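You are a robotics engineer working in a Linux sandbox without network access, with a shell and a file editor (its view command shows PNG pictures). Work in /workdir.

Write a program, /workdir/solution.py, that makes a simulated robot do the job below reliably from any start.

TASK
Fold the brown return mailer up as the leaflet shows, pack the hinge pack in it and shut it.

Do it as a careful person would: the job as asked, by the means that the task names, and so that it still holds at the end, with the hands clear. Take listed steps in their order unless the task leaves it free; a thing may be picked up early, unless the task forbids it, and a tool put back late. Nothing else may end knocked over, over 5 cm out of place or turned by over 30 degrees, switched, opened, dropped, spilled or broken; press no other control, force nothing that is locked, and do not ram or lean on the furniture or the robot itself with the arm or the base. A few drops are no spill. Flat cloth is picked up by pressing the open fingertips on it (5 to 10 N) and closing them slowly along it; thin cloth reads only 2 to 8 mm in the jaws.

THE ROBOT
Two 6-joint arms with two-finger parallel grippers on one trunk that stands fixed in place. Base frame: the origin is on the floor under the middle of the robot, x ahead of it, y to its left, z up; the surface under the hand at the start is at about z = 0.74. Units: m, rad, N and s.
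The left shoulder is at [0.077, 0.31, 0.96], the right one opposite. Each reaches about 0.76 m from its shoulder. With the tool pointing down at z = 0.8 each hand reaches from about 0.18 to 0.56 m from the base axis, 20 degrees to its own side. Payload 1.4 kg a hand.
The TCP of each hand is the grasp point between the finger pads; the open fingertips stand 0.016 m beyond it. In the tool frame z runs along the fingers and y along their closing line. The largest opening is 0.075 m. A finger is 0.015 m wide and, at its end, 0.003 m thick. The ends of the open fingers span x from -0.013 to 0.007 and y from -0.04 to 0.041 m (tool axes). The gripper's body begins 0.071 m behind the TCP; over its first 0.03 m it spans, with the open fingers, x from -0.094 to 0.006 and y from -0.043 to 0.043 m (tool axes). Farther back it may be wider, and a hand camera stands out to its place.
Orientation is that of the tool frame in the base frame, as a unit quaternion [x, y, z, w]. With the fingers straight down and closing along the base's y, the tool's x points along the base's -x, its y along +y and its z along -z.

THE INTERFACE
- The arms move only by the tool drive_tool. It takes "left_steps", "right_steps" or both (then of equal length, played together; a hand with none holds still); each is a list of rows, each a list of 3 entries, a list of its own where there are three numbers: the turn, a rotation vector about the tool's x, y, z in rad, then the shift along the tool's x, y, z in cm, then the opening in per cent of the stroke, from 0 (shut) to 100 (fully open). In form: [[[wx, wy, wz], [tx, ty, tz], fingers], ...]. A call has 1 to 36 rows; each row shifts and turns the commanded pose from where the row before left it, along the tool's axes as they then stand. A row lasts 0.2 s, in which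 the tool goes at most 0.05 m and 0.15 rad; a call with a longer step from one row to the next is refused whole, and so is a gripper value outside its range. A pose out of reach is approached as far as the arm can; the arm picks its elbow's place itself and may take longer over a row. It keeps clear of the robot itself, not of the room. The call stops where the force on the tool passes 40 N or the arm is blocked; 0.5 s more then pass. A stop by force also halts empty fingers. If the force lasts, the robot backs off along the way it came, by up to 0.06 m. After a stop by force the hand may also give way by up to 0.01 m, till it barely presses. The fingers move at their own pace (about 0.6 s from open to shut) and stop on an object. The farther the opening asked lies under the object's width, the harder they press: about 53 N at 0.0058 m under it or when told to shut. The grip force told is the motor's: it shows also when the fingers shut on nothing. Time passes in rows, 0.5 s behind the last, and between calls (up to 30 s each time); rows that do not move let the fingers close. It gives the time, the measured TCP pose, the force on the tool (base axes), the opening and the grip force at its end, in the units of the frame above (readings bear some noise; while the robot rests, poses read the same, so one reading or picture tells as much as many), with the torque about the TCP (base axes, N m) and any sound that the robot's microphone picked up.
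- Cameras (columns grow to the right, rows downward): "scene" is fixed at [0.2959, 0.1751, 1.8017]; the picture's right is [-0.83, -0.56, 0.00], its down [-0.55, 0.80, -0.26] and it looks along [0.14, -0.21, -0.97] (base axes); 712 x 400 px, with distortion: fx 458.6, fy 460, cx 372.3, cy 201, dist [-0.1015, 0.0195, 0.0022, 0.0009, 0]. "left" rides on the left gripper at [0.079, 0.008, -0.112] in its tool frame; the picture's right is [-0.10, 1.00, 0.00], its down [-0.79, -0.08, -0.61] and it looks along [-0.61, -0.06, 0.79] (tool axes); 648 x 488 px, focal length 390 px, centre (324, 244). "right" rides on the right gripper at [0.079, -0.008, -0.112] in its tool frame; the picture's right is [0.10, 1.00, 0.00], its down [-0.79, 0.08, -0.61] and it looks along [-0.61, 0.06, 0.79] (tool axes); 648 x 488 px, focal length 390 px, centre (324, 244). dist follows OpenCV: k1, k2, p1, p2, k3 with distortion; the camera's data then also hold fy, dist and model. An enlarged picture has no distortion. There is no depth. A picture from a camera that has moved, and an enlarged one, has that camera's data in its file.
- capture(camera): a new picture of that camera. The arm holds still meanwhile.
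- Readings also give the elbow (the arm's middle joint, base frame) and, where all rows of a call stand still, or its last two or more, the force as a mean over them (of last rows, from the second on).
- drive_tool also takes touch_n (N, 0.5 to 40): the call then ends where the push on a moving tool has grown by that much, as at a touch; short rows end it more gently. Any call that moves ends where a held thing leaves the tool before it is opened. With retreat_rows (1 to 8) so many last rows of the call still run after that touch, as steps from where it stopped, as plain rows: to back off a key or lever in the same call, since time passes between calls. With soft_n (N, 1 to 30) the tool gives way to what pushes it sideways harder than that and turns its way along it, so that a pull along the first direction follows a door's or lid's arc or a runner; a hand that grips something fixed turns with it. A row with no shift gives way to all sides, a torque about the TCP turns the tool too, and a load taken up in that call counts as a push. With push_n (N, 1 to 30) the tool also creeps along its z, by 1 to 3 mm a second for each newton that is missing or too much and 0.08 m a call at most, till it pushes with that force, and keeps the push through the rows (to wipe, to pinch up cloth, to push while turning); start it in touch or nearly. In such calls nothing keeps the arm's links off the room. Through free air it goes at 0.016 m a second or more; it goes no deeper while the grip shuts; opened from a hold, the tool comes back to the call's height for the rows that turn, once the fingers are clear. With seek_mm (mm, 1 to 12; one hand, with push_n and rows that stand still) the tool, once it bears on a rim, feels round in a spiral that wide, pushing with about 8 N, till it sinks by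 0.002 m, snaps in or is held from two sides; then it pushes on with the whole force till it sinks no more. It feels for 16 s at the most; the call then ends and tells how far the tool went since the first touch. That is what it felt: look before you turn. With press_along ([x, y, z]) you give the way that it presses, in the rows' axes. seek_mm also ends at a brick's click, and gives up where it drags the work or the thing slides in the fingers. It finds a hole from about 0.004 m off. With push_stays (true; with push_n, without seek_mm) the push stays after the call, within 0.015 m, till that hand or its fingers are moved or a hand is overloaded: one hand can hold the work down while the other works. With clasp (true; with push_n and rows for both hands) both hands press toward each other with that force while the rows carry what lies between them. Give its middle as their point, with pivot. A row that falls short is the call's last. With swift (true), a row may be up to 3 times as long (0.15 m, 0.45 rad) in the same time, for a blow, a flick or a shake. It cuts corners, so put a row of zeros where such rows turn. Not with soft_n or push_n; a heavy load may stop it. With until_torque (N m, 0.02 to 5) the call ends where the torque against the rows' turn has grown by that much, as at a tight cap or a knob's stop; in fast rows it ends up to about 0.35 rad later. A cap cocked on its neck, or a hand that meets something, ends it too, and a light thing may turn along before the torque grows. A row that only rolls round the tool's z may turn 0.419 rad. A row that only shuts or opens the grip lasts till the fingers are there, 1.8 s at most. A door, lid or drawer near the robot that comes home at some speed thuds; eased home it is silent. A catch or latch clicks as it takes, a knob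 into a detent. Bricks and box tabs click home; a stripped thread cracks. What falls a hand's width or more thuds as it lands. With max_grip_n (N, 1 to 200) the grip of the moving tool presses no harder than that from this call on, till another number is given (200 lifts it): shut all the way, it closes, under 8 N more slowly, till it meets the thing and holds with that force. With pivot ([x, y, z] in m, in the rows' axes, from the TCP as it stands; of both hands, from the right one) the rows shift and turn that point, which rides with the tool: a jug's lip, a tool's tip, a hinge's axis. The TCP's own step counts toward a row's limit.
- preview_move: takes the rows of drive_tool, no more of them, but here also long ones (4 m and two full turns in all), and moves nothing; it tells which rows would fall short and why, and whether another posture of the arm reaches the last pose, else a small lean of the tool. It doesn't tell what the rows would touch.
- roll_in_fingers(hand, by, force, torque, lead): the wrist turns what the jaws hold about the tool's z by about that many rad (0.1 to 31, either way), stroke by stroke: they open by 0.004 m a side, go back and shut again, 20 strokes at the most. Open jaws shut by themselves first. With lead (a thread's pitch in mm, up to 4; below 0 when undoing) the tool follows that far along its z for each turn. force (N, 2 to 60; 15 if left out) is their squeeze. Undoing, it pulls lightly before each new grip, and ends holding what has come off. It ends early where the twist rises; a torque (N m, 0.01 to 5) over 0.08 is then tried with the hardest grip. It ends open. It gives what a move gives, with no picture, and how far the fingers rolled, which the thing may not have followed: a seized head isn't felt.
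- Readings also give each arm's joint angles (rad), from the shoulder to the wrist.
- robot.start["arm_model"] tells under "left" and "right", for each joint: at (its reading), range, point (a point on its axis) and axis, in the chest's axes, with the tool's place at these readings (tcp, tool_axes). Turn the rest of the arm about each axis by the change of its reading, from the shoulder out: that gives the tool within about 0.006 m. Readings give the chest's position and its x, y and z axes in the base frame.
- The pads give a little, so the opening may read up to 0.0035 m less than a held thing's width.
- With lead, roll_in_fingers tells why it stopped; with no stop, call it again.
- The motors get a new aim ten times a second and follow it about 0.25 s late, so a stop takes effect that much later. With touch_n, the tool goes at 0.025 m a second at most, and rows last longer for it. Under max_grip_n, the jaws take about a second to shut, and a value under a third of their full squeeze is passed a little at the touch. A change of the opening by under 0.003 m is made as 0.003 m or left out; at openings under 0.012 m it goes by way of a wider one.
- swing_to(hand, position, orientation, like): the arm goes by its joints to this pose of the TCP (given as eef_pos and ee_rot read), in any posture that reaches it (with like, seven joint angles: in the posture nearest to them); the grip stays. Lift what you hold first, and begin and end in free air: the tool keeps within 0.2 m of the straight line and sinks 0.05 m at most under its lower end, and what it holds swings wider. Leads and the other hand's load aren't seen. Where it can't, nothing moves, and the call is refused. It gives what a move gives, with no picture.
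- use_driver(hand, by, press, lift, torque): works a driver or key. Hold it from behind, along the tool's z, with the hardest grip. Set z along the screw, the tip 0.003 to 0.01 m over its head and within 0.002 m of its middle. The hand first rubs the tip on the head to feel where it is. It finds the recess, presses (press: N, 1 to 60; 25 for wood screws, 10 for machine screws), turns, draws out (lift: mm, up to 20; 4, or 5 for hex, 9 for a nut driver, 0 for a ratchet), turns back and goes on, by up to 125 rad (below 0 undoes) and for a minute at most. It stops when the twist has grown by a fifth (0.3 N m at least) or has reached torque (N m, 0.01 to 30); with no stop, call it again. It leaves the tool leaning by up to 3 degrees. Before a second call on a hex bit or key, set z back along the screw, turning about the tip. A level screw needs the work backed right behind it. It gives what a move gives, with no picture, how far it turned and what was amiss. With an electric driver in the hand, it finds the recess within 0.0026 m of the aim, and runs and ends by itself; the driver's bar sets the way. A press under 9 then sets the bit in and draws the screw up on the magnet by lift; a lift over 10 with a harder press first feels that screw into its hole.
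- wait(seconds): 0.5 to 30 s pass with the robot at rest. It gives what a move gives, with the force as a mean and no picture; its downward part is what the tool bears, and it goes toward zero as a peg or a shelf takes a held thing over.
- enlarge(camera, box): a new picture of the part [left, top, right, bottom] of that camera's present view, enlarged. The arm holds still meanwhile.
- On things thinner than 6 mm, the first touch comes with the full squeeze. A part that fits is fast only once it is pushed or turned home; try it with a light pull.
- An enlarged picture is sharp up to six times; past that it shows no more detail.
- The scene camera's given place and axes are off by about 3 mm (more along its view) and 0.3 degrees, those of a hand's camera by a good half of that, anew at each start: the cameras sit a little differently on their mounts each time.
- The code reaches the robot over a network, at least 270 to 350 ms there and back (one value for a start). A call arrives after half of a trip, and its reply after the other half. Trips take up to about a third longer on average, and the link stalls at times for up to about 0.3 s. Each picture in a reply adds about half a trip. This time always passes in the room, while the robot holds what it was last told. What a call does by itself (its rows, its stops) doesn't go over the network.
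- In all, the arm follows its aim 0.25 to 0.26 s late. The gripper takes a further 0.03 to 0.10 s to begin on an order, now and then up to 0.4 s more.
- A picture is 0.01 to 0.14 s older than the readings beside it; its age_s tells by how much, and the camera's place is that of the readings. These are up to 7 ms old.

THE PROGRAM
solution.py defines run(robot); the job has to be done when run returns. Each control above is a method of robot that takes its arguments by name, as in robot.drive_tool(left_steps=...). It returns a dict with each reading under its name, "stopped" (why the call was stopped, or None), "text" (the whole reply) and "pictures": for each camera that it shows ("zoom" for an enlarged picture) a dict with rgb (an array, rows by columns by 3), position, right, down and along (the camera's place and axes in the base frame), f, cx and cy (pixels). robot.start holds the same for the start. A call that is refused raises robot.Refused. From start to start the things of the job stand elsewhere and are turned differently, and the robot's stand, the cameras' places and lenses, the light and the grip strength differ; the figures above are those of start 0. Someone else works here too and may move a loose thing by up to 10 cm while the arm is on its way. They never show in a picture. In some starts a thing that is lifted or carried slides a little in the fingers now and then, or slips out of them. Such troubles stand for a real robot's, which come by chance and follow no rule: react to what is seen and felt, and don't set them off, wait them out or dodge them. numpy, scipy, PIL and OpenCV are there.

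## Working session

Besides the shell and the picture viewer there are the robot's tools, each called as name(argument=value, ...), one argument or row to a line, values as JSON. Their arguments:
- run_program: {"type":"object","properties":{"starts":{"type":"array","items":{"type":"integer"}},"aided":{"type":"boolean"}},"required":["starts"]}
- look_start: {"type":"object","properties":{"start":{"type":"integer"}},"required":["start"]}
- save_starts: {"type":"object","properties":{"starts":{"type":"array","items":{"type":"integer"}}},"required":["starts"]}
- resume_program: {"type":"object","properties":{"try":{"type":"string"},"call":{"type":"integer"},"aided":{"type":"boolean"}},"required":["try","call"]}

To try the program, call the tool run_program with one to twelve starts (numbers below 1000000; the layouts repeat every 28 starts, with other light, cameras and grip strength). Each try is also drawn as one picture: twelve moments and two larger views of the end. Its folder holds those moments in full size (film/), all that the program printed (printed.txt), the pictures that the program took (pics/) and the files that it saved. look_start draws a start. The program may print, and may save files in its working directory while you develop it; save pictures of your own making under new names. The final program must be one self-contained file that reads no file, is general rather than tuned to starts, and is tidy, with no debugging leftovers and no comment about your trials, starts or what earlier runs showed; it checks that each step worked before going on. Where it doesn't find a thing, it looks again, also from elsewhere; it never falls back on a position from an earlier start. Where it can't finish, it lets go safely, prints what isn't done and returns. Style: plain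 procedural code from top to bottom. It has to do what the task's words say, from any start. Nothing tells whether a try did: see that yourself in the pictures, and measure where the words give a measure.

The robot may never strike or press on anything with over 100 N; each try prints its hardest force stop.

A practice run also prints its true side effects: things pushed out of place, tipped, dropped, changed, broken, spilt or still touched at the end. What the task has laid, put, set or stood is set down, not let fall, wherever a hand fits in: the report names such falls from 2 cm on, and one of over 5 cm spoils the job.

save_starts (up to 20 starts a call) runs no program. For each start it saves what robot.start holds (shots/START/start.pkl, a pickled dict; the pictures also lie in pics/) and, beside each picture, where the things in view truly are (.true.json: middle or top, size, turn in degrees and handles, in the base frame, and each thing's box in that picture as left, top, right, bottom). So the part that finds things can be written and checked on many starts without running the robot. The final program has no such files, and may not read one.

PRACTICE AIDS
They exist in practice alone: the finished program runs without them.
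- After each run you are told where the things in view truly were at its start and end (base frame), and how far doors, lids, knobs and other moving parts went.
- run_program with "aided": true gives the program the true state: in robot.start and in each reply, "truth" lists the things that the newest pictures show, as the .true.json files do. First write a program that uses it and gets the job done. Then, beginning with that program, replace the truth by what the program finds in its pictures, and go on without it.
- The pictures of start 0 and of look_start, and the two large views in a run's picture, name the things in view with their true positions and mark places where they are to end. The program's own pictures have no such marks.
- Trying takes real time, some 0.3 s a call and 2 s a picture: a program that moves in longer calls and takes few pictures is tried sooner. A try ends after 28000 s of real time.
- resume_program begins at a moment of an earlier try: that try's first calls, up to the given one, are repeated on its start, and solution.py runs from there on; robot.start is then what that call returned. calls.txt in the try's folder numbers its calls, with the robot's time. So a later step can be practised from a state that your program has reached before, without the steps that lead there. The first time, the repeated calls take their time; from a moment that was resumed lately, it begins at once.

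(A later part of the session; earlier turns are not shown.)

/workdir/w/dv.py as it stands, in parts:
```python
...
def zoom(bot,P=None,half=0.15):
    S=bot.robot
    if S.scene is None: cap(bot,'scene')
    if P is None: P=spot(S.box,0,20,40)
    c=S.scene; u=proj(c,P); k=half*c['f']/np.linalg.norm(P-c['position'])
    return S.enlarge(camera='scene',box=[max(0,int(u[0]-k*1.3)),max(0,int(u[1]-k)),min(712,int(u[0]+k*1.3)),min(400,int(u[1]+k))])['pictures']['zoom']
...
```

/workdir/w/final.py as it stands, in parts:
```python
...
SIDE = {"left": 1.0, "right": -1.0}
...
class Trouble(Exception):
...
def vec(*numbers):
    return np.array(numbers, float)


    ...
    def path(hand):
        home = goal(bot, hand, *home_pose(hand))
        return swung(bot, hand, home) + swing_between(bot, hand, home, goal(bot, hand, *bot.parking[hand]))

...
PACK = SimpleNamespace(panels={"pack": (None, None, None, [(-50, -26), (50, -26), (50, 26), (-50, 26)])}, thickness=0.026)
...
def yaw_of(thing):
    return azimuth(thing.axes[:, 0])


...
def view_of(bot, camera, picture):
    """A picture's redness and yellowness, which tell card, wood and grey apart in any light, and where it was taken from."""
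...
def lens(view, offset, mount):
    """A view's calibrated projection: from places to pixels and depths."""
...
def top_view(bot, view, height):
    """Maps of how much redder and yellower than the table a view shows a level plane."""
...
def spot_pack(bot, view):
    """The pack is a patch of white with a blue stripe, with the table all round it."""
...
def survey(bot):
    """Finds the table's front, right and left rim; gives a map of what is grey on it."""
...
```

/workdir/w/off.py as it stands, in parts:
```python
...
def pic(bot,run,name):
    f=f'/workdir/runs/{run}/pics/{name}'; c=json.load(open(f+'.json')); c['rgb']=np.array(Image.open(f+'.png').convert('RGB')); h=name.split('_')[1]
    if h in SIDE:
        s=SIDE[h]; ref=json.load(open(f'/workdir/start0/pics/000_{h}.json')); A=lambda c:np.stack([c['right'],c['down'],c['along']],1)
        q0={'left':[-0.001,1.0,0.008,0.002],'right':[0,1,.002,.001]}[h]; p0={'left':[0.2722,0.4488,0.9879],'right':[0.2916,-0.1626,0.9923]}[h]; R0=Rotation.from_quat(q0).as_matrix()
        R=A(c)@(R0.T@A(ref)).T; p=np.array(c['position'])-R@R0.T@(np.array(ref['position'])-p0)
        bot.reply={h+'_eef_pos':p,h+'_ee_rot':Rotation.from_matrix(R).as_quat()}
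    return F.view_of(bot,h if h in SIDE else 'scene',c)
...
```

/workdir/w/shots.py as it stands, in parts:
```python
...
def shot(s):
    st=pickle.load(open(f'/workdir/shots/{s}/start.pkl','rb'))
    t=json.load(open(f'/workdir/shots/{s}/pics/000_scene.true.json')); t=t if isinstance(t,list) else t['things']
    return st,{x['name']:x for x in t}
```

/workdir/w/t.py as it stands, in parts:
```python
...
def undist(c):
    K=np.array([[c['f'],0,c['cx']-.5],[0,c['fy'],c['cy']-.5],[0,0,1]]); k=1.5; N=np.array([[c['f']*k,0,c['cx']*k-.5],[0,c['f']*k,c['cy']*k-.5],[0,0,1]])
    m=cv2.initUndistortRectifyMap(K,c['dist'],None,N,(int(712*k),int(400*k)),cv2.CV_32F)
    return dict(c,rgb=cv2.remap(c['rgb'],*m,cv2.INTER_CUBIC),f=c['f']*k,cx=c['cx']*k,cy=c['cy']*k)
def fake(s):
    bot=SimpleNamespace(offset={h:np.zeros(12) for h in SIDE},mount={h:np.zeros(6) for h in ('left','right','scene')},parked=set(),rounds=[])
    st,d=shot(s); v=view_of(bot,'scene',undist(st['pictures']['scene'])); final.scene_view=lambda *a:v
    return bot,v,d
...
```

```bash
cd /workdir; cat w/src/c_find.py w/src/g_run.py; ls runs/097_start1018 runs/097_start1018/pics | head -90
```

```text
def apart(thing, other):
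    """How far a thing's middle or its ends lie from those of another."""
    return max(np.linalg.norm(spot(thing, x, 0) - spot(other, x, 0)) for x in (-50, 50))


def lookouts(hand, target, count, height):
    """Poses above some height, as unlike each other as may be, from which a hand's camera sees a place."""
    poses = []
    for lean, toward, fin, distance in product((0, 20, 40, 55), range(0, 360, 45), range(0, 360, 30), (0.24, 0.32, 0.4)):
        R = finned(leaning(lean * heading(toward)), heading(fin))
        p = target - R @ (CAMERA + distance * vec(-0.45, 0, 0.89))
        parts = p + np.array([TIP, CAMERA * 1.25, KNUCKLE, WRIST]) @ R.T
        clear = parts[:, 2].min() > TABLE + height and parts[:, 0].max() < 0.6 and (parts[:, 1] * SIDE[hand]).min() > -0.2
        if clear and margin(hand, parts[0], R) > 0.2:
            poses.append((inverse(hand, p, R)[0], parts[0], R))
    chosen = poses[:1]
    while 0 < len(chosen) < count:
        chosen.append(max(poses, key=lambda pose: min(np.linalg.norm(pose[0] - other[0]) for other in chosen)))
    return [pose[1:] for pose in chosen]


def hand_views(bot, hand, target, count, height):
    views = []
    for P, R in lookouts(hand, target, count, height):
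        move(bot, hand, swung(bot, hand, goal(bot, hand, P, R, 0)))
        views.append(hand_view(bot, hand))
    park(bot, hand)
    return views


def slant_view(bot, hand, place, way):
    """A picture that looks down at a slant, from the side of a place that lies toward a direction."""
    move(bot, hand, swung(bot, hand, goal(bot, hand, place, finned(leaning(10 * way), -way), STROKE)))
    view = hand_view(bot, hand)
    park(bot, hand)
    return view


def discover(bot, spotter, name):
    """Searches the table for a thing, from above and then with the hands' cameras."""
    view = scene_view(bot, vec(0.5, -0.05, TABLE), 0.5)
    thing = spotter(bot, view)
    for hand in sorted(bot.parked):
        for view in hand_views(bot, hand, vec(0.52, 0.1 * SIDE[hand], TABLE), 3, 0.22) if thing is None else ():
            thing = thing or spotter(bot, view)
    if thing is None:
        raise Trouble(f"the {name} can't be seen")
    return thing


def best_fit(bot, views, loose, far):
    """Shadows on the table pass for card, so the mailer is fitted from several first guesses."""
    bent = [name for name in loose if abs(bot.box.angles.get(name, 0)) > 8]

    def worth(found):
        surprise = (apart(found.thing, bot.box) / 0.02) ** 2
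        surprise += sum((found.thing.angles[name] / 3) ** 2 for name in loose if name not in bent)
        return found.share ** 2 * found.agreeing / (1 + surprise) ** 0.35

    guesses = [roughly(bot, views, bot.box, loose, far)]
    if not far:
        guesses += [roughly(bot, views, nudged(bot.box, np.r_[np.zeros(6), [more] * len(bent)], bent), (), far)
                    for more in ((-14, -7, 0, 7, 14) if bent else (0,))] + [bot.box]
    return max((fit(bot, views, guess, np.r_[LYING, [10] * len(loose)], loose, 0.012) for guess in guesses), key=worth)


def look(bot, *loose, views=()):
    """Measures the mailer's pose and some of its creases, with the free hands' cameras too if the view from above won't do."""
    views = [*views, scene_view(bot, spot(bot.box, 0, 40, 40), 0.3)]
    for hand in sorted(bot.parked) + [None]:
        for far in (False, True):
            found = best_fit(bot, views, loose, far)
            if found.share > (0.7 if len(views) == 1 else 0.62) and found.doubt[:2].max() < 0.0028:
                bot.box = found.thing
                return bot.box
        views += hand_views(bot, hand, spot(bot.box, 0, 0, 30), 1, 0.24) if hand else []
    raise Trouble("the mailer doesn't look as it should")


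def adjust(bot, rounds):
    """Solves for the arms' offsets and the cameras' mounts that best explain all views of the lying blank."""
    def unpack(x):
        return dict(zip(SIDE, x[:24].reshape(2, 12))), dict(zip((*SIDE, "scene"), x[24:42].reshape(3, 6)))

    def residuals(x):
        offset, mount = unpack(x)
        return 0.3 * np.concatenate([misfit(lens(view, offset, mount), points, edges)
                                     for (blank, sights), change in zip(rounds, x[42:].reshape(-1, 6))
                                     for points in [np.concatenate(list(corners(nudged(blank, change)).values()))]
                                     for view, edges in sights])

    spread = np.r_[np.repeat([0.03, 0.03, 0.005, 0.012] * 2 + [0.002, 0.0035] * 2 + [0.004, 0.005], 3), np.tile(LYING, len(rounds))]
    x = np.zeros(len(spread))
    for scale in (10, 1):
        x = solve(residuals, x, spread, scale)[0]
    bot.offset, bot.mount = unpack(x)
    return nudged(rounds[-1][0], x[-6:])


def calibrate(bot, count, height):
    """Learns how the arms and the cameras stand off their readings, from pictures of the blank."""
    blank = look(bot)
    views = [view for hand in SIDE for view in hand_views(bot, hand, spot(blank, 0, 40), count, height)]
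    if apart(look(bot), blank) > 0.002:
        raise Trouble("the blank has been moved")
    views.append(scene_view(bot, spot(blank, 0, 40, 40), 0.3))
    for reach in (0.04, 0.02, 0.01):
        fits = [fit(bot, [view], bot.box, FLOATING, reach=reach) for view in views]
        sights = [(view, found.edges[0]) for view, found in zip(views, fits) if found.share > 0.7 and found.agreeing > 40]
        if any(sum(view.camera == hand for view, _ in sights) < 2 for hand in SIDE):
            raise Trouble("the hands' cameras don't make out the blank")
        bot.box = adjust(bot, bot.rounds + [(blank, sights)])
    bot.rounds.append((blank, sights))


def survey(bot):
    """Finds the table's front, right and left rim; gives a map of what is grey on it."""
    red, yellow = top_view(bot, scene_view(bot, vec(0.5, -0.05, TABLE), 0.6), 0)
    wood, card, grey = is_wood(red, yellow), is_card(red, yellow), yellow <= -0.13
    top = 1.0 * wood - (np.isfinite(red) & ~wood & ~card & ~grey)
    beside = top[np.abs(MAP_X - 0.55) < 0.25].sum(0) < 5
    right, left = MAP_Y[beside & (MAP_Y < -0.4)].max(initial=-0.6), MAP_Y[beside & (MAP_Y > 0.15)].min(initial=0.45)
    before = top[:, (MAP_Y > right + 0.02) & (MAP_Y < left - 0.02)].sum(1) < 5
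    bot.rim = MAP_X[before & (MAP_X < 0.31)].max(initial=0.15), right, left
    return grey


def map_room(bot):
    """Maps how far each place lies from what stands at the back of the table."""
    places = MAP_X[:, None] + 1j * MAP_Y
    taken = survey(bot) & (places.real > 0.63) & (inland(bot, places) > 0.02) & (off_pack(bot.pack, places) > 0.035)
    bot.room = cv2.distanceTransform(1 - cv2.morphologyEx(np.uint8(taken), cv2.MORPH_OPEN, np.ones((4, 4))), cv2.DIST_L2, 5) * CELL


def planar(point):
    """Places on the table are x + iy."""
    return point[..., 0] + 1j * point[..., 1]


def spatial(place, height):
    return vec(place.real, place.imag, TABLE + height)


def inland(bot, places):
    front, right, left = bot.rim
    return np.minimum(places.real - front, np.minimum(places.imag - right, left - places.imag))


def room_at(bot, places):
    return map_coordinates(bot.room, [(places.real - MAP_X[0]) / CELL, (places.imag - MAP_Y[0]) / CELL], order=0, mode="nearest")


def off_pack(pack, places):
    local = (places - planar(pack.origin)) / planar(pack.axes[:, 0])
    return np.hypot(np.maximum(np.abs(local.real) - 0.05, 0), np.maximum(np.abs(local.imag) - 0.026, 0))


# ---------------------------------------------------------------- the job

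def find_things(bot):
    park(bot, *SIDE)
    survey(bot)
    bot.box = discover(bot, spot_blank, "blank")
    calibrate(bot, 6, 0.08)
    find_pack(bot)
    map_room(bot)


def make_ready(bot):
    set_pack_aside(bot)
    bot.box = discover(bot, spot_blank, "blank")
    slide_blank(bot)
    calibrate(bot, 7, 0.05)
    set_pack_aside(bot)
    if off_sweep(bot.pack) < -0.02:
        raise Trouble("no room is found for the hinge pack")


def clear_hands(bot):
    """Sets down what is held, lets go and parks the hands."""
    for hand in ("left", "right", "left"):
        if hand in bot.parked:
            continue
        if gap(bot, hand) > 0.045 and bot.reply[hand + "_grip_force"] > 15:
            with suppress(Trouble):
                move(bot, hand, [slack(bot, hand, UP * (TABLE + 0.01 - where(bot, hand)[0][2]))], step=0.01, touch_n=8)
        with suppress(Trouble):
            let_go(bot, hand)


STEPS = (("find the mailer and the hinge pack", find_things),
         ("lay the blank ready", make_ready),
         ("raise the front and the back wall", raise_walls),
         ("fold the left ears and side wall", partial(close_end, hand="left")),
         ("fold the right ears and side wall", partial(close_end, hand="right")),
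         ("pack the hinge pack", stow_pack),
         ("fold the right wing", partial(fold_wing, hand="right")),
         ("fold the left wing", partial(fold_wing, hand="left")),
         ("fold the flap", crease_flap),
         ("shut the lid", shut_lid))


def begin(robot):
    bot = SimpleNamespace(robot=robot, reply=robot.start, box=None, rim=(0.15, -0.6, 0.45), clicks=0, parked=set(), rounds=[],
                          opening=dict.fromkeys(SIDE, 100.0), offset=dict.fromkeys(SIDE, np.zeros(12)),
                          mount=dict.fromkeys((*SIDE, "scene"), np.zeros(6)))
    bot.aim = {hand: read_pose(bot, hand) for hand in SIDE}
    bot.scene = view_of(bot, "scene", robot.start["pictures"]["scene"])
    bot.parking = {hand: parking(hand, bot.scene.place) for hand in SIDE}
    return bot


def attempt(bot, name, step):
    for _ in range(4):
        try:
            step(bot)
            return True
        except (Trouble, bot.robot.Refused) as trouble:
            print(f"Trying to {name}: {trouble}.")
            clear_hands(bot)
    return False


def run(robot):
    bot = begin(robot)
    for done, (name, step) in enumerate(STEPS):
        if not attempt(bot, name, step):
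            print("Not done:", "; ".join(name for name, _ in STEPS[done:]))
            return
    print("The mailer is folded, packed and shut.")
runs/097_start1018:
calls.txt
film
film.png
pics
printed.txt
solution.py

runs/097_start1018/pics:
000_left.json
000_left.png
000_right.json
000_right.png
000_scene.json
000_scene.png
005_zoom.json
005_zoom.png
006_zoom.json
006_zoom.png
007_zoom.json
007_zoom.png
010_left.json
010_left.png
013_left.json
013_left.png
015_left.json
015_left.png
018_left.json
018_left.png
020_left.json
020_left.png
023_left.json
023_left.png
028_right.json
028_right.png
030_right.json
030_right.png
033_right.json
033_right.png
037_right.json
037_right.png
040_right.json
040_right.png
043_right.json
043_right.png
047_zoom.json
047_zoom.png
048_zoom.json
048_zoom.png
049_zoom.json
049_zoom.png
051_zoom.json
051_zoom.png
052_zoom.json
052_zoom.png
053_zoom.json
053_zoom.png
054_zoom.json
054_zoom.png
066_zoom.json
066_zoom.png
067_zoom.json
067_zoom.png
079_zoom.json
079_zoom.png
080_zoom.json
080_zoom.png
091_zoom.json
091_zoom.png
092_zoom.json
092_zoom.png
103_zoom.json
103_zoom.png
104_zoom.json
104_zoom.png
115_zoom.json
115_zoom.png
116_zoom.json
116_zoom.png
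117_zoom.json
117_zoom.png
118_zoom.json
118_zoom.png
127_zoom.json
127_zoom.png
128_zoom.json
128_zoom.png
136_zoom.json
136_zoom.png
138_zoom.json
```

```bash
cd /workdir; cat w/src/d_push.py; cat w/spy.py | head -120; cat w/sol
```

```text
# ---------------------------------------------------------------- sliding the flat blank into place

CENTROID, GYRATION = 0.0535j, 0.15
OUTLINE = np.array([complex(side * x, y) / 1000 for side in (1, -1) for x, y in (
    (30, -107), (91, -107), (140, -88), (205, -49), (205, 0), (205, 49), (140, 88), (127, 153), (127, 191), (78, 245), (40, 261))])
FIRST_STAND = placed(MAILER, 0.385, -0.165, 180)


def all_strokes():
    """Pushes on the blank's rim, in its frame: how it turns and shifts during each, and the fingertip's track."""
    rim = [(35 - 107j, 1j), (70 - 107j, 1j), (105 - 104j, -0.08 + 1j), (140.5 - 78j, -1), (184 - 50j, 1j), (207 - 30j, -1),
           (207, -1), (207 + 30j, -1), (184 + 50j, -1j), (140.5 + 78j, -1), (115 + 133j, -0.8 + 0.6j), (127 + 172j, -1),
           (108 + 197j, -0.32 - 0.95j), (78 + 232j, -1), (40 + 260.6j, -1j), (8 + 260.6j, -1j)]
    rim = np.r_[rim, -np.conj(rim)]
    strokes = []
    for (place, inward), slant, length in product(rim, (-0.3, 0, 0.3), np.geomspace(0.008, 0.18, 12)):
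        place, push = place / 1000, inward * np.exp(1j * slant)
        spin = (np.conj(place - CENTROID) * push).imag / GYRATION ** 2 + 1e-6
        turns = np.exp(1j * spin * np.linspace(0, length / abs(push + 1j * spin * (place - CENTROID)), 5))
        shifts = (CENTROID + 1j * push / spin) * (1 - turns)
        strokes.append((turns, shifts, np.r_[place - 0.02 * inward, shifts + turns * place]))
    return [np.array(column) for column in zip(*strokes)]


TURNS, SHIFTS, TRACKS = all_strokes()


def way_left(origin, facing):
    """How far the blank lies from where the folding begins."""
    wanted = planar(FIRST_STAND.axes[:, 0])
    off = origin + facing * CENTROID - planar(FIRST_STAND.origin) - wanted * CENTROID
    return np.sqrt(off.real ** 2 + (0.4 * off.imag) ** 2 + (0.16 * np.angle(facing / wanted)) ** 2)


def outcomes(bot, origin, facing):
    """Where each stroke takes the blank, and the way left after it; endless for the strokes that aren't safe."""
    tracks, origins, facings = origin + facing * TRACKS, origin + facing * SHIFTS, facing * TURNS
    reach = np.min([np.abs(tracks - planar(shoulder)).max(1) for shoulder in SHOULDER.values()], 0)
    middles = inland(bot, origins + facings * CENTROID)
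    safe = ((reach < 0.6) & (tracks.real.min(1) > 0.235) & (inland(bot, tracks).min(1) > 0.02)
            & (middles.min(1) > min(0.075, middles[0, 0] - 0.001))
            & (room_at(bot, tracks).min(1) > 0.08) & (off_pack(bot.pack, tracks).min(1) > 0.06))
    outlines = origins[safe, :, None] + facings[safe, :, None] * OUTLINE
    clear = np.minimum(room_at(bot, outlines), off_pack(bot.pack, outlines)).min(2)
    safe[safe] = clear.min(1) > np.minimum(0.025, clear[:, 0] - 0.002)
    return origins[:, -1], facings[:, -1], np.where(safe, way_left(origins[:, -1], facings[:, -1]), np.inf)


def best_stroke(bot, origin, facing):
    """The track of the stroke that does best together with the next one."""
    origins, facings, left = outcomes(bot, origin, facing)
    order = np.argsort(left)[:np.isfinite(left).sum()]
    if not len(order):
        raise Trouble("the blank can't be pushed from anywhere")
    after = lambda i: min(left[i], outcomes(bot, origins[i], facings[i])[2].min() + 0.003) + 0.25 * left[i]
    return origin + facing * TRACKS[min(np.r_[order[:25], order[25::12]], key=after)]


def stroke_axes(hand, track):
    """Tool axes with which the fingertip slides along a track without digging in, and how far below the table to aim."""
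    way, outward = unit(spatial(track[-1], 0) - spatial(track[1], 0)), azimuth(spatial(track[3], 0) - SHOULDER[hand])
    choices = []
    for lean, fin in product((0, 10, 20, 30), range(-90, 91, 30)):
        R = finned(leaning(-lean * heading(outward)), heading(outward + fin))
        ends = [spatial(place, 0.04) for place in (track[0], track[-1])]
        rises = [(J / STIFFNESS @ J.T)[2] * 1000 for P in ends for J in [jacobian(hand, inverse(hand, P - R @ TIP, R)[0])[:3]]]
        give = min(rise[2] - 1.1 * rise @ way for rise in rises)
        cramped = sum(max(0, 0.15 - margin(hand, P, R)) for P in ends)
        choices.append((min(give, 1.5) - 20 * cramped - 0.015 * lean - 0.001 * abs(fin), R, np.clip(0.003 * give, 0.004, 0.008)))
    return max(choices, key=lambda choice: choice[0])[1:]


def slide_blank(bot):
    """Pushes the blank to its place stroke by stroke; after strokes that did little, the next goes deeper and farther."""
    before, more = None, 0
    for near in np.linspace(0.012, 0.02, 20):
        box = look(bot)
        origin, facing = planar(box.origin), planar(box.axes[:, 0])
        if way_left(origin, facing) < near:
            return
        before, more = box, min(more + 0.003, 0.006) if before and apart(box, before) < 0.003 else 0
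        track = best_stroke(bot, origin, facing)
        way = unit(track[-1] - track[-2])
        track[-1] += 1.5 * more * way
        hand = min(SIDE, key=lambda hand: np.abs(track - planar(SHOULDER[hand])).max())
        R, depth = stroke_axes(hand, track)
        depth += more
        at = lambda place, height: goal(bot, hand, spatial(place, height), R, 0)
        move(bot, hand, swung(bot, hand, at(track[0], 0.06)) + [at(track[0], 0.012)])
        with suppress(Trouble):
            move(bot, hand, [at(track[0], height) for height in (0.005, 0, -depth / 2)])
            move(bot, hand, [at(place, -depth) for place in (*track, track[-1])], step=0.015)
            beyond = 0
            for _ in range(2):
                short = ((track[-1] - planar(where(bot, hand)[0])) / way).real
                if short > 0.007:
                    beyond = min(beyond + short - 0.004, 0.03)
                    move(bot, hand, [at(track[-1] + beyond * way, -depth)] * 2, step=0.008, touch_n=12)
        move(bot, hand, [slack(bot, hand, height * UP) for height in (0.012, 0.06)], step=0.015)
        park(bot, hand)
        bot.box = discover(bot, spot_blank, "blank")
    raise Trouble("the blank doesn't come to its place")


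# ---------------------------------------------------------------- the hinge pack

SIDE_STAND = placed(MAILER, 0.413, 0, -90)


def pack_grip(pack, fin, lean, tilt=0.0):
    """Fingertips' place and tool axes across the pack's width; the hand leans along the pack and tilts about its length."""
    along = pack.axes[:, 0] * fin
    return pack.origin + 0.011 * UP, turn(along, tilt) @ finned(leaning(-lean * along), along)


def ease_of_grip(bot, hand, P, R, card=np.zeros((0, 3)), opening=0.07):
    """How well the hand comes down to a pose, clear of some card and of the raised bench beyond the table's left rim."""
    front, _, left = bot.rim
    balls = np.r_[[(0, y, z, 0.004) for y in (-opening / 2, opening / 2) for z in (0.016, -0.02)], HAND[3:]]
    parts = np.concatenate([P + (balls[:, :3] - TIP - vec(0, 0, back)) @ R.T for back in (0, 0.035, 0.07)])
    off_bench = np.max([left - parts[:, 1], front + 0.22 - parts[:, 0], parts[:, 2] - TABLE - 0.085], 0)
    clear = (np.minimum(off_bench, cdist(parts, card).min(1, initial=1) - 0.005) - np.tile(balls[:, 3], 3)).min()
    room = min(margin(hand, *from_shoulder(bot, hand, P + height * UP, R)) for height in (0, 0.07))
    return min(room - 0.02, 8 * clear, 0.18)


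def best_transfer(bot, pack, target):
    """The best way to take the pack and lay it on a target, as its merit, the hand and both poses; None if there is none."""
    card, choices = raised_card(bot.box), []
    for hand, fin, lean in product(SIDE, (1, -1), (0, -15, 15, 30)):
        tilts = [(ease_of_grip(bot, hand, *pack_grip(pack, fin, lean, tilt), card), tilt) for tilt in (0, -6, 6, -12, 12)]
        taking, tilt = max(tilts, key=lambda choice: min(choice[0], 0) * 10 + choice[0] - 0.005 * abs(choice[1]))
        take = pack_grip(pack, fin, lean, tilt)
        for put in (pack_grip(target, fin, lean), pack_grip(target, -fin, lean)) if taking > 0 else ():
            least = min(taking, ease_of_grip(bot, hand, *put))
            if least > 0:
                merit = least - 0.005 * abs(tilt) - 0.001 * abs(lean) + 0.02 * take[1][:, 1] @ put[1][:, 1]
                choices.append((merit, hand, take, put))
    return max(choices, key=lambda choice: choice[0], default=None)


def bed(box):
    """Where the pack is to lie in the box."""
    return placed(PACK, *spot(box, 0, -3)[:2], yaw_of(box))


def find_pack(bot):
    pack = discover(bot, spot_pack, "hinge pack")
    bot.pack = fit(bot, [scene_view(bot, pack.origin, 0.12)], pack, LYING, reach=0.012).thing
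    return bot.pack


def take_pack(bot, target):
    """Lifts the pack; gives the hand, and the pose in which it lays the pack on the target."""
    for _ in range(4):
        transfer = best_transfer(bot, bot.pack, target)
        if transfer is None:
            raise Trouble("the hinge pack lies out of reach")
        _, hand, (P, R), put = transfer
        move(bot, hand, swung(bot, hand, goal(bot, hand, P - 0.07 * R[:, 2], R, 0.07)))
        found = fit(bot, [hand_view(bot, hand)], bot.pack, LYING, reach=0.015)
        if found.share < 0.5:
            park(bot, hand)
            find_pack(bot)
            continue
        shift, bot.pack = apart(found.thing, bot.pack), found.thing
        if shift < 0.004:
            come_to(bot, hand, P - 0.025 * R[:, 2], R, 0.07, np.zeros(3))
            down = 0.025 * R[:, 2]
            move(bot, hand, [shifted(bot, hand, down)] + [shifted(bot, hand, down, 0)] * 6, step=0.012, max_grip_n=25)
            move(bot, hand, [goal(bot, hand, P - 0.03 * R[:, 2] + 0.01 * UP, R)], step=0.02)
            check_pack(bot, hand)
            return hand, *put
    raise Trouble("the hinge pack isn't where it was seen")


def check_pack(bot, hand):
    if not 0.045 < gap(bot, hand) < 0.058:
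        raise Trouble("the hinge pack isn't in the jaws")


def lay_pack(bot, hand, P, R, height):
    """From that height over P, sets the pack down and lets go."""
    settle(bot, hand, P + height * UP, R)
    check_pack(bot, hand)
    trace(bot, {hand: [(P + lower * UP, R, None) for lower in np.arange(0.018, height, 0.018)[::-1]]})
    move(bot, hand, [shifted(bot, hand, -0.02 * UP)] * 2, step=0.012)
    move(bot, hand, [shifted(bot, hand, opening=0.06)] * 3 + [shifted(bot, hand, 0.075 * UP)], step=0.02, max_grip_n=200)


def ease(bot, place):
    """How well the pack could be put in the box from a place; negative where it couldn't."""
    transfer = best_transfer(bot, place, bed(SIDE_STAND))
    return transfer[0] + 0.2 if transfer else -min(np.linalg.norm(place.origin - shoulder) for shoulder in SHOULDER.values())


def free_places(bot, places):
    """Those places for the pack that keep off the table's rim, the mailer and all else."""
    outline = np.concatenate([planar(np.array(between([*points, points[0]], 3))) for points in corners(bot.box).values()])
    return [place for place in places for ends in [planar(corners(place)["pack"])]
            if inland(bot, ends).min() > 0.015 and room_at(bot, ends).min() > 0.04 and off_pack(place, outline).min() > 0.02]


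def pressing_poses(bot, card):
    """Hands, places and axes with which shut fingers can press on the pack's top, those at its middle first."""
    poses = []
    for (x, y), lean, aside, hand, fin in product([(0, 0), *product((-30, 30), (-9, 9))], (15, 30, 40, 48, 55, 62),
                                                  (0, 20, -20, 40, -40, 60, -60), SIDE, (90, -90)):
        P = spot(bot.pack, x, y, PACK.thickness * 1000)
        way = azimuth(P - SHOULDER[hand]) + aside
        R = finned(leaning(-lean * heading(way)), heading(way + fin))
        if ease_of_grip(bot, hand, P, R, card, 0) > 0.02:
            poses.append((hand, P, R))
    return poses


def draw_pack(bot, worth):
    """Draws the pack to a place of more worth, with the fingers pressed on its top; False if there is none."""
    pack, card = bot.pack, raised_card(bot.box)
    places = free_places(bot, [placed(PACK, *(pack.origin + length * heading(way))[:2], yaw_of(pack))
                               for way, length in product(range(0, 360, 20), (0.04, 0.07, 0.1))])
    present = worth(pack)
    gains = [(worth(place) - present - 0.2 * apart(place, pack), place.origin - pack.origin) for place in places]
    gains.sort(key=lambda gain: -gain[0])
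    for (gain, shift), (hand, P, R) in product(gains, pressing_poses(bot, card)):
        if gain > 0 and ease_of_grip(bot, hand, P + shift, R, card, 0) > 0.02:
            come_to(bot, hand, P + 0.015 * UP, R, 0, 0.05 * UP)
            with suppress(Trouble):
                move(bot, hand, [goal(bot, hand, P, R, force=-5 * UP)] * 3
                     + [goal(bot, hand, P + part * shift, R, force=3 * unit(shift) - 5 * UP) for part in (0, 1, 1)], step=0.012)
            withdraw(bot, hand, 0.06 * UP)
            park(bot, hand)
            return True
    return False


def off_sweep(pack):
    """How far the pack lies outside what the blank and the hands sweep."""
    return min(off_pack(pack, planar(SIDE_STAND.origin)) - 0.228, pack.origin[0] - 0.5, pack.origin[1] - 0.08)


def set_pack_aside(bot):
    """Carries or draws the pack out of the way, as far as there is room."""
    ring = [placed(PACK, *(SIDE_STAND.origin + radius * heading(angle))[:2], yaw)
            for angle, radius, yaw in product(range(20, 71, 5), (0.27, 0.285, 0.3), range(-90, 90, 30))]
    for _ in range(5):
        pack = find_pack(bot)
        if off_sweep(pack) > 0:
            return
        transfers = [(transfer[0] + ease(bot, place) + min(0.1, room_at(bot, planar(place.origin)[None])[0]), place)
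                     for place in free_places(bot, ring) if off_sweep(place) > 0.01
                     for transfer in [best_transfer(bot, pack, place)] if transfer]
        if transfers:
            hand, P, R = take_pack(bot, max(transfers, key=lambda transfer: transfer[0])[1])
            move(bot, hand, swung(bot, hand, goal(bot, hand, P + 0.035 * UP, R)), step=0.025)
            lay_pack(bot, hand, P, R, 0.035)
            park(bot, hand)
        elif not draw_pack(bot, lambda place: 5 * min(off_sweep(place), 0.012) - abs(place.origin[0] - 0.6)):
            return
    find_pack(bot)
import sys,pickle,inspect,time,traceback,importlib
sys.path.insert(0,'/workdir/w')
import numpy as np, final as F
from final import *
JOINTS=[]
LOG=open('log.txt','w')
def log(*a): print(*a,file=LOG,flush=True)
def I(v): return '('+' '.join('%.0f'%x for x in v)+')'
SHORT={'front wall':'F','back wall':'B','lid':'Lid','tuck flap':'Flap'}
GENERIC={'drive','move','f','<lambda>','wait','scene_view','hand_view','<listcomp>','attempt','go','run','wrapped_','<module>'}
def exerted(bot,h,point=TIP):
    q=joints(bot,h); return np.linalg.solve(jacobian(h,q,point).T,STIFFNESS*(inverse(h,*bot.aim[h])[0]-q))
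class Spy:
    def __init__(s,robot): s.r=robot; s.start=robot.start; s.Refused=robot.Refused; s.n=0; s.T={}; s.now={}; s.take(robot.start); s.bot=None; s.last=''
    def take(s,r):
        t=r.get('truth')
        if t:
            if isinstance(t,dict): t=t.get('things',t)
            s.now={x['name'].replace('brown return mailer','').strip():x for x in t}; s.T.update(s.now)
    def state(s):
        ab=lambda n:SHORT.get(n) or ''.join(w[0] for w in n.split()).upper()
        o=' '.join(f"{ab(n)}={x['now']:.0f}" for n,x in sorted(s.now.items()) if 'now' in x and abs(x['now'])>2.9)
        if '' in s.now: m=s.now['']; o+=' |%.0f %.0f %.0f y%.0f t%.0f'%(*(np.array(m['centre'])*1000),m['yaw'],m['tilt'])
        if 'hinge pack' in s.now: m=s.now['hinge pack']; o+=' P%.0f,%.0f,%.0f,y%.0f,t%.0f'%(*(np.array(m['centre'])*1000),m['yaw'],m['tilt'])
        return o
    def __getattr__(s,name):
        def f(**kw):
            r=getattr(s.r,name)(**kw); s.n+=1; s.take(r); bot=s.bot
            fr=inspect.currentframe(); names=[]
            while fr:
                if fr.f_code.co_filename.endswith('final.py') and fr.f_code.co_name not in GENERIC: names.append(fr.f_code.co_name)
                fr=fr.f_back
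            o=f"[{s.n}] {'<'.join(names[:2])}"
            if name in('drive_tool','wait'):
                old=bot.reply; bot.reply=r; box=getattr(bot,'box',None)
                for h in SIDE:
                    if h not in bot.parked and box: o+=f" {h[0]}{I(box.axes.T@(where(bot,h)[0]-box.origin)*1000)} f{I(box.axes.T@exerted(bot,h)[:3])} c{np.linalg.norm(r[h+'_contact_force']):.0f} g{gap(bot,h)*1000:.0f}"
                    if h not in bot.parked and JOINTS: o+=f" q{I(joints(bot,h)*1000)} L{I((inverse(h,*bot.aim[h])[0]-joints(bot,h))*1000)}"
                bot.reply=old
                extra=[l[-150:] for l in r['text'].split('\n') if not l.startswith(('clock','left_','right_','chest','right joints','left joints','truth','stops so far'))]
                log(o,s.state(),*(['!!']+extra if extra and name=='drive_tool' else []))
            elif name!='swing_to': log(o,name,kw.get('camera'))
            return r
        return f
def wrap(name,after):
    g=getattr(F,name)
    def wrapped_(*a,**k):
        r=g(*a,**k); after(r,*a,**k); return r
    setattr(F,name,wrapped_)
def err(bot,t):
    m=bot.robot.T.get('' if t.shape is MAILER else 'hinge pack'); per=360 if t.shape is MAILER else 180
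    o='at %.0f %.0f y%.0f'%(*t.origin[:2]*1000,yaw_of(t))
    g=getattr(bot,'gauge',(0,0,0)); c=complex(*m['centre'][:2]) if m else 0; d=planar(t.origin)-(g[0]+(c-g[1])*np.exp(1j*np.radians(g[2])))
    if m: o+=' err %.1f %.1f y%.1f'%(d.real*1000,d.imag*1000,(yaw_of(t)-m['yaw']-g[2]+per/2)%per-per/2)
    return o
LAST={}
wrap('fit',lambda r,*a,**k:LAST.update(r=r)); wrap('best_fit',lambda r,*a,**k:LAST.update(r=r))
wrap('look',lambda r,bot,*loose,**k:log('  SEEN',err(bot,r),'sh%.2f n%d'%(LAST['r'].share,LAST['r'].agreeing),*['%s=%.0f'%(n,r.angles[n]) for n in loose],'//',bot.robot.state().split('|')[0] if loose else ''))
wrap('trace',lambda r,*a,**k:len(r)>3 and log('  STRAY',I(np.array(r)*1000)))
wrap('find_pack',lambda r,bot:log('  PACK',err(bot,r),'sh%.2f'%LAST['r'].share))
wrap('survey',lambda r,bot:log('  RIM',np.round(bot.rim,2)))
def gauge(r,bot,*n):
    m=bot.robot.T.get(''); bot.gauge=(0,0,0); log('  GAUGE',err(bot,bot.box))
    if m: bot.gauge=(planar(bot.box.origin),complex(*m['centre'][:2]),wrapped(yaw_of(bot.box)-m['yaw']))
wrap('calibrate',gauge)
wrap('calibrate',lambda r,bot,*n:log('  CAL',len(bot.rounds[-1][1]),err(bot,bot.box),*[I(bot.offset[h]*np.repeat([573,573,1000,573],3)) for h in SIDE],*[I(np.r_[m[:3]*1000,np.degrees(m[3:])*10]) for m in bot.mount.values()]))
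def go(robot,run=None,first=0,last=99,tries=1,pre=None):
    S=Spy(robot); saved={}
    if run:
        saved=pickle.load(open(f'/workdir/runs/{run}/state.pkl','rb')); S.n,d=saved[first]; bot=pickle.loads(d); bot.robot=S; bot.reply=robot.start if 'left_eef_pos' in robot.start else bot.reply
        for t in (bot.box,*[b for b,_ in bot.rounds]): t.shape=MAILER
        bot.pack.shape=PACK; vars(bot).setdefault('parking',{h:parking(h,bot.scene.place) for h in SIDE}); saved={k:v for k,v in saved.items() if k<=first}
    else: bot=F.begin(S)
    S.bot=bot
    if pre: pre(bot)
    for i,(name,step) in enumerate(F.STEPS):
        if i<first: continue
        d=dict(vars(bot)); d.pop('robot'); d['reply']={k:v for k,v in bot.reply.items() if k!='pictures'}
        if i>1: d['rounds']=[]
        saved[i]=(S.n,pickle.dumps(SimpleNamespace(**d))); pickle.dump(saved,open('state.pkl','wb'))
        log(f'== STEP {i} {name} after call {S.n}')
        if i>last: return
        for k in range(tries):
            try: step(bot); break
            except (Trouble,robot.Refused) as e:
                log('== TROUBLE',name,':',e,'@',' '.join(f.name for f in traceback.extract_tb(e.__traceback__)[1:])); print('TROUBLE',i,e)
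                if k<tries-1: F.clear_hands(bot)
        else: return
    log('== DONE'); print('DONE')
def overlay(bot,views,r):
    ims=[]
    for v,e in zip(views,r.edges):
        im=np.ascontiguousarray(v.rgb[...,::-1]); pr=lens(v,bot.offset,bot.mount); m=silhouette(v,pr,r.thing)[0]
        cv2.drawContours(im,cv2.findContours(m,cv2.RETR_LIST,cv2.CHAIN_APPROX_NONE)[0],-1,(0,255,0))
        for p in e.pixels: cv2.circle(im,tuple(int(x) for x in p),1,(0,0,255),-1)
        ims.append(cv2.resize(im,None,fx=480/im.shape[0],fy=480/im.shape[0],interpolation=cv2.INTER_AREA))
    return np.hstack(ims)
wrap('view_of',lambda r,bot,cam,pic:setattr(r,'rgb',pic['rgb']))
def keep(r,bot,views,loose,far):
    if hasattr(bot,'robot'):
        n=bot.robot.n; cv2.imwrite(f'fit_{n}{"f"*far}.jpg',overlay(bot,views,r))
        if r.share<0.76 or r.doubt[:2].max()>0.001: log('  weak fit sh%.2f n%d'%(r.share,r.agreeing),np.round(r.doubt[:2]*1000,1))
wrap('best_fit',keep)
def keep2(r,bot,views,thing,spread,loose=(),reach=0):
    if thing.shape is PACK and hasattr(bot,'robot'): cv2.imwrite(f'pack_{bot.robot.n}.jpg',overlay(bot,views,r))
wrap('fit',keep2)
#!/bin/bash
/workdir/w/mk; cat > /workdir/solution.py <<X
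import sys; sys.path.insert(0,'/workdir/w')
from spy import *
def run(robot): go(robot,$1)
X
```

```bash
cd /workdir/w; cat > p18.py <<'E'
from off import *
def mkbot(run):
    bot=SimpleNamespace(rim=(0.15,-0.6,0.45),offset=dict.fromkeys(SIDE,np.zeros(12)),mount=dict.fromkeys((*SIDE,'scene'),np.zeros(6)))
    return bot
if __name__=='__main__':
    run='097_start1018'; bot=mkbot(run)
    v=pic(bot,run,'005_zoom'); F.scene_view=lambda *a:v; F.survey.__globals__['scene_view']=lambda *a:v
    import final
    bot.robot=None
    red,yellow=top_view(bot,v,0)
    g=F.survey(bot); print(bot.rim)
    for n in sorted(os.path.basename(f)[:-4] for f in glob.glob(f'/workdir/runs/{run}/pics/*zoom.png'))[:14]:
        v=pic(bot,run,n); p=spot_pack(bot,v); print(n,v.red.shape,round(v.f),None if p is None else (p.origin.round(3),round(yaw_of(p))))
    v=pic(bot,run,'049_zoom'); red,yellow=top_view(bot,v,PACK.thickness*.8)
    a=np.uint8(np.clip(np.nan_to_num(yellow)*200+180,0,255)); 
    cv2.imwrite('/workdir/w/a.jpg',np.hstack([cv2.resize(v.rgb[...,::-1],None,fx=570/v.rgb.shape[0],fy=570/v.rgb.shape[0]),cv2.cvtColor(cv2.resize(a[::-1,::-1],None,fx=3,fy=3),cv2.COLOR_GRAY2BGR)[:570]]))
E
python3 p18.py; cat ../runs/097_start1018/calls.txt | sed -n 44,70p | cut -c1-150
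```

```text
(np.float64(0.15), np.float64(-0.6), np.float64(0.3600000000000009))
005_zoom (398, 712) 499 (array([ 0.676, -0.628,  0.74 ]), 174)
006_zoom (398, 712) 557 (array([ 0.676, -0.628,  0.74 ]), 174)
007_zoom (398, 712) 817 None
047_zoom (398, 712) 813 None
048_zoom (398, 712) 813 None
049_zoom (398, 712) 554 (array([ 0.676, -0.628,  0.74 ]), 174)
051_zoom (398, 712) 2011 (array([ 0.676, -0.628,  0.74 ]), 174)
052_zoom (398, 712) 496 (array([ 0.676, -0.628,  0.74 ]), 174)
053_zoom (398, 712) 554 (array([ 0.676, -0.628,  0.74 ]), 174)
054_zoom (398, 712) 2011 (array([ 0.676, -0.628,  0.74 ]), 174)
066_zoom (398, 712) 554 (array([ 0.536, -0.62 ,  0.74 ]), 138)
067_zoom (398, 712) 2800 (array([ 0.532, -0.62 ,  0.74 ]), 126)
079_zoom (398, 712) 554 (array([ 0.72 , -0.612,  0.74 ]), 90)
080_zoom (398, 712) 1763 (array([ 0.72 , -0.612,  0.74 ]), 90)
44 117.7 s drive_tool
45 118.9 s drive_tool
46 120.1 s drive_tool
47 123.8 s drive_tool
48 125.6 s drive_tool
49 131.9 s drive_tool
50 132.9 s swing_to
51 133.2 s enlarge
52 133.8 s enlarge
53 146.3 s drive_tool
54 147.5 s drive_tool
55 148.7 s drive_tool
56 150.0 s drive_tool
57 154.2 s drive_tool
58 155.9 s drive_tool
59 161.3 s drive_tool
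60 162.6 s swing_to
61 162.9 s enlarge
62 163.4 s enlarge
63 177.5 s drive_tool
64 178.5 s drive_tool
65 179.6 s drive_tool
66 180.6 s drive_tool
67 184.8 s drive_tool
68 186.7 s drive_tool
69 193.6 s drive_tool
70 194.7 s swing_to
```

View /workdir/w/a.jpg

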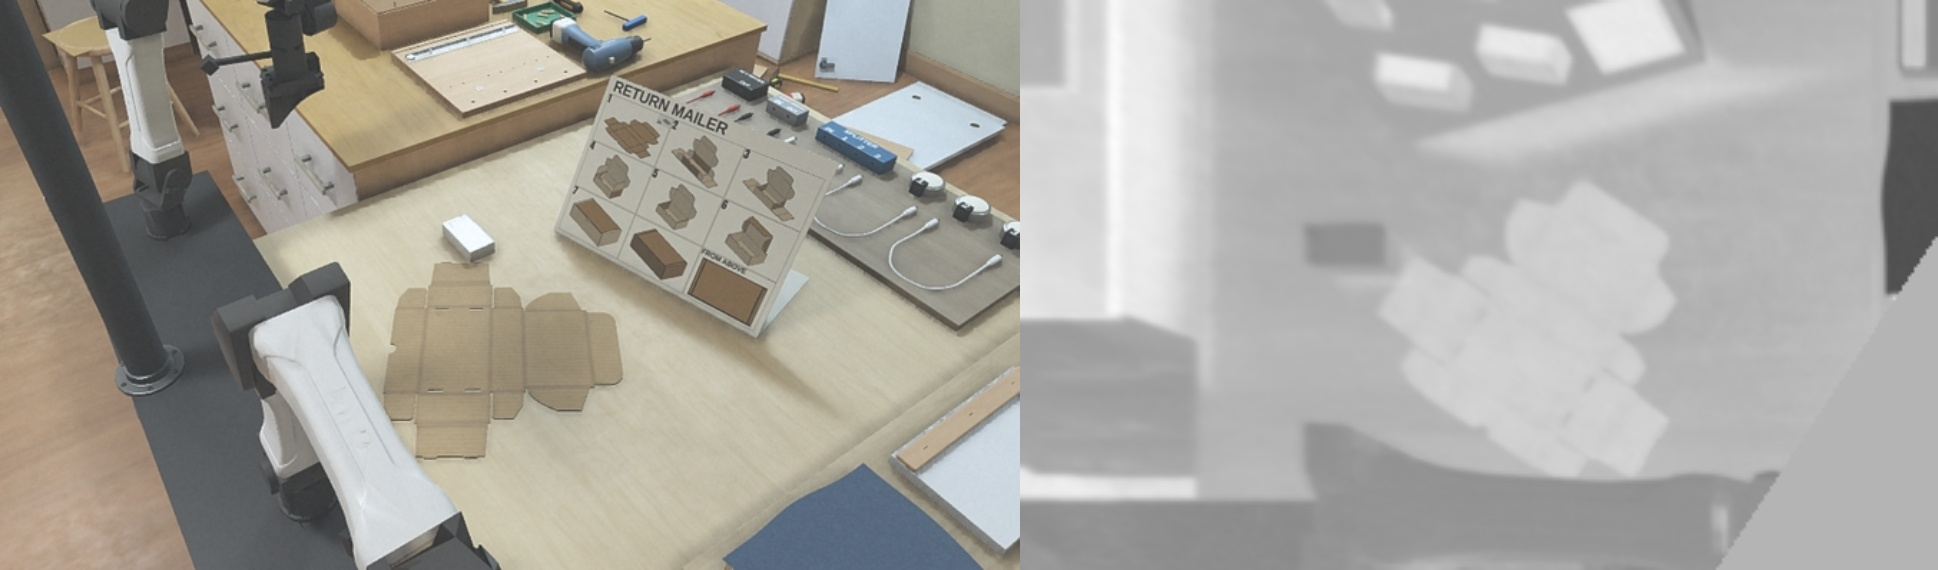

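```bash
cd /workdir; ls w/*.py; ls shots | wc -l; ls shots | tr '\n' ' '; ls shots/$(ls shots | head -1) shots/$(ls shots | head -1)/pics; python3 - <<'E'
import json,glob
f=sorted(glob.glob('/workdir/shots/*/pics/*scene.true.json'))[0]
t=json.load(open(f)); t=t.get('things',t) if isinstance(t,dict) else t
print([x['name'] for x in t]); print([x for x in t if x['name']=='hinge pack'])
print(json.load(open(f.replace('.true',''))))
E
```

```text
w/bench.py
w/calfit.py
w/clear.py
w/core.py
w/dev.py
w/dry.py
w/dv.py
w/edge.py
w/edit.py
w/final.py
w/fitc.py
w/fitk.py
w/folds.py
w/good_084.py
w/good_095.py
w/good_097.py
w/kin.py
w/lib.py
w/lid.py
w/looks.py
w/model.py
w/mont.py
w/off.py
w/p18.py
w/packsim.py
w/probe.py
w/pushing.py
w/rims.py
w/shots.py
w/spy.py
w/steps.py
w/t.py
w/t0.py
w/t1.py
w/t10.py
w/t11.py
w/t2.py
w/t3.py
w/t4.py
w/t5.py
w/t6.py
w/t7.py
w/t8.py
w/t9.py
w/topv.py
80
0 1 10 11 12 13 14 15 16 17 18 19 2 20 200 201 202 203 204 205 206 207 208 209 21 210 211 212 213 214 215 216 217 218 219 22 220 221 222 223 224 225 226 227 228 229 23 230 231 232 233 234 235 236 237 238 239 24 25 26 27 28 29 3 30 31 32 33 34 35 36 37 38 39 4 5 6 7 8 9 shots/0:
pics
start.pkl

shots/0/pics:
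000_left.json
000_left.png
000_left.true.json
000_right.json
000_right.png
000_right.true.json
000_scene.json
000_scene.png
000_scene.true.json
['brown return mailer', 'hinge pack', 'brown return mailer inside', 'brown return mailer right front ear', 'brown return mailer front wall', 'brown return mailer right outer wall', 'brown return mailer right wall top', 'brown return mailer right inner wall', 'brown return mailer right back ear', 'brown return mailer left front ear', 'brown return mailer back wall', 'brown return mailer left outer wall', 'brown return mailer left wall top', 'brown return mailer right lid wing', 'brown return mailer left back ear', 'brown return mailer lid']
[{'name': 'hinge pack', 'centre': [0.508, 0.188, 0.753], 'size': [0.1, 0.052, 0.026], 'yaw': -88.0, 'tilt': 0, 'foot_top_z': [0.74, 0.766], 'box': [269, 246, 314, 297]}]
{'position': [0.2959, 0.1751, 1.8017], 'right': [-0.8253, -0.5647, 0.0], 'down': [-0.546, 0.798, -0.255], 'along': [0.144, -0.2105, -0.9669], 'f': 458.6, 'cx': 372.3, 'cy': 201.0, 'fy': 460.0, 'dist': [-0.1015, 0.0195, 0.0022, 0.0009, 0], 'model': 'radial', 'age_s': 0.048}
```

```bash
cd /workdir/w; cat shots.py; cat rims.py | head -30
```

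```text
import pickle,glob,json,numpy as np
def shot(s):
    st=pickle.load(open(f'/workdir/shots/{s}/start.pkl','rb'))
    t=json.load(open(f'/workdir/shots/{s}/pics/000_scene.true.json')); t=t if isinstance(t,list) else t['things']
    return st,{x['name']:x for x in t}
from t import *
out={}
for s in range(28):
    bot,v,d=fake(s); bot.box=spot_blank(bot,v); bot.pack=spot_pack(bot,v)
    survey(bot); out[s]=bot.rim
    print(s,np.round(bot.rim,2).tolist(),end=' | ')
import pickle; pickle.dump(out,open('rims.pkl','wb'))
```

```bash
cd /workdir/w; cat t.py
```

```text
from shots import *; from final import *; import time,final
def undist(c):
    K=np.array([[c['f'],0,c['cx']-.5],[0,c['fy'],c['cy']-.5],[0,0,1]]); k=1.5; N=np.array([[c['f']*k,0,c['cx']*k-.5],[0,c['f']*k,c['cy']*k-.5],[0,0,1]])
    m=cv2.initUndistortRectifyMap(K,c['dist'],None,N,(int(712*k),int(400*k)),cv2.CV_32F)
    return dict(c,rgb=cv2.remap(c['rgb'],*m,cv2.INTER_CUBIC),f=c['f']*k,cx=c['cx']*k,cy=c['cy']*k)
def fake(s):
    bot=SimpleNamespace(offset={h:np.zeros(12) for h in SIDE},mount={h:np.zeros(6) for h in ('left','right','scene')},parked=set(),rounds=[])
    st,d=shot(s); v=view_of(bot,'scene',undist(st['pictures']['scene'])); final.scene_view=lambda *a:v
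    return bot,v,d
if __name__=='__main__':
    ims=[]
    for s in range(28):
        bot,v,d=fake(s); bot.box=locate(bot,spot_blank(bot,v)); bot.pack=spot_pack(bot,v); survey(bot)
        im=np.dstack([np.clip(bot.inland*2000,0,255)*0+(bot.inland>0)*120,np.clip(bot.room*1500,0,200)*(bot.inland>0),(bot.room==0)*255]).astype(np.uint8)
        for t in (bot.box,bot.pack):
            for p in corners(t).values(): cv2.polylines(im,[cv2.convexHull(np.int32((p[:,1::-1]-[MAP_Y[0],MAP_X[0]])/CELL))],1,(255,255,255))
        im=np.ascontiguousarray(im[::-1,::-1]); cv2.putText(im,str(s),(3,185),0,0.6,(0,255,255),2); ims.append(im)
    cv2.imwrite('m.png',cv2.resize(np.vstack([np.hstack(ims[i:i+7]) for i in range(0,28,7)]),None,fx=.7,fy=.7,interpolation=cv2.INTER_AREA))
    for h in SIDE:
      for tg in (vec(0.385,-0.17,TABLE),vec(.49,-.25,TABLE),vec(.4,.05,TABLE)):
        t0=time.time(); L=lookouts(h,tg,5,0.08); print(h,[np.round(np.degrees(inverse(h,P-R@TIP,R)[0])).astype(int).tolist() for P,R in L],round(time.time()-t0,1))
```

```bash
cd /workdir/w; cat > packs.py <<'E'
from t import *
import os,glob,json,pickle
from PIL import Image
def cases():
    out=[]
    truth={}
    for s in sorted(map(int,os.listdir('/workdir/shots'))):
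        bot,v,d=fake(s); v.rgb=undist(shot(s)[0]['pictures']['scene'])['rgb']
        if 'hinge pack' in d: truth.setdefault(s%28,d['hinge pack'])
        out.append((f's{s}',s,bot,v))
    seen=set()
    for r in sorted(glob.glob('/workdir/runs/09[0-9]_start*')+glob.glob('/workdir/runs/08[4-9]_start*')):
        s=int(r.split('start')[1]); f=sorted(glob.glob(r+'/pics/00*_zoom.png'))
        if s in seen or len(f)<2: continue
        c=json.load(open(f[1][:-4]+'.json')); c['rgb']=np.array(Image.open(f[1]).convert('RGB')); seen.add(s)
        bot=SimpleNamespace(offset={h:np.zeros(12) for h in SIDE},mount={h:np.zeros(6) for h in ('left','right','scene')},parked=set(),rounds=[])
        v=view_of(bot,'scene',c); v.rgb=c['rgb']; out.append((f'r{s}',s,bot,v))
    res=[]
    for n,s,bot,v in out:
        final.scene_view=lambda *a:v; survey(bot); res.append((n,bot,v,truth.get(s%28)))
    return res
if __name__=='__main__':
    C=cases(); pickle.dump(C,open('packs.pkl','wb')); ims=[]
    for n,bot,v,t in C:
        p=spot_pack(bot,v); e=np.nan if p is None or t is None else np.linalg.norm(p.origin[:2]-t['centre'][:2])
        if not e<0.012: print(n,None if p is None else p.origin[:2].round(2),t and t['centre'][:2],np.round(bot.rim,2))
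        if t:
            px=lens(v,bot.offset,bot.mount)(vec(*t['centre']))[0]; r=int(0.08*v.f/np.linalg.norm(v.place-t['centre']))
            im=cv2.resize(cv2.getRectSubPix(v.rgb,(2*r,2*r),tuple(px)),(90,90))[...,::-1].copy(); cv2.putText(im,n,(1,10),0,0.38,(0,0,255),1); ims.append(im)
    while len(ims)%16: ims.append(ims[0]*0)
    cv2.imwrite('m.jpg',np.vstack([np.hstack(ims[i:i+16]) for i in range(0,len(ims),16)])); print(len(C))
E
python3 packs.py
```

```text
s206 [0.53 0.11] [0.52, 0.118] [ 0.25 -0.59  0.15]
s214 [0.64 0.18] [0.628, 0.188] [ 0.26 -0.53  0.39]
s234 [0.52 0.14] [0.52, 0.118] [ 0.15 -0.4   0.36]
s237 [0.64 0.09] [0.632, 0.091] [ 0.26 -0.58  0.35]
r67 [ 0.57 -0.01] [0.556, -0.007] [ 0.21 -0.58  0.23]
r109 None [0.691, 0.018] [ 0.3  -0.6   0.26]
r234 [0.52 0.13] [0.52, 0.118] [ 0.15 -0.42  0.36]
r1018 [ 0.68 -0.63] [0.52, 0.118] [ 0.15 -0.6   0.36]
128
```

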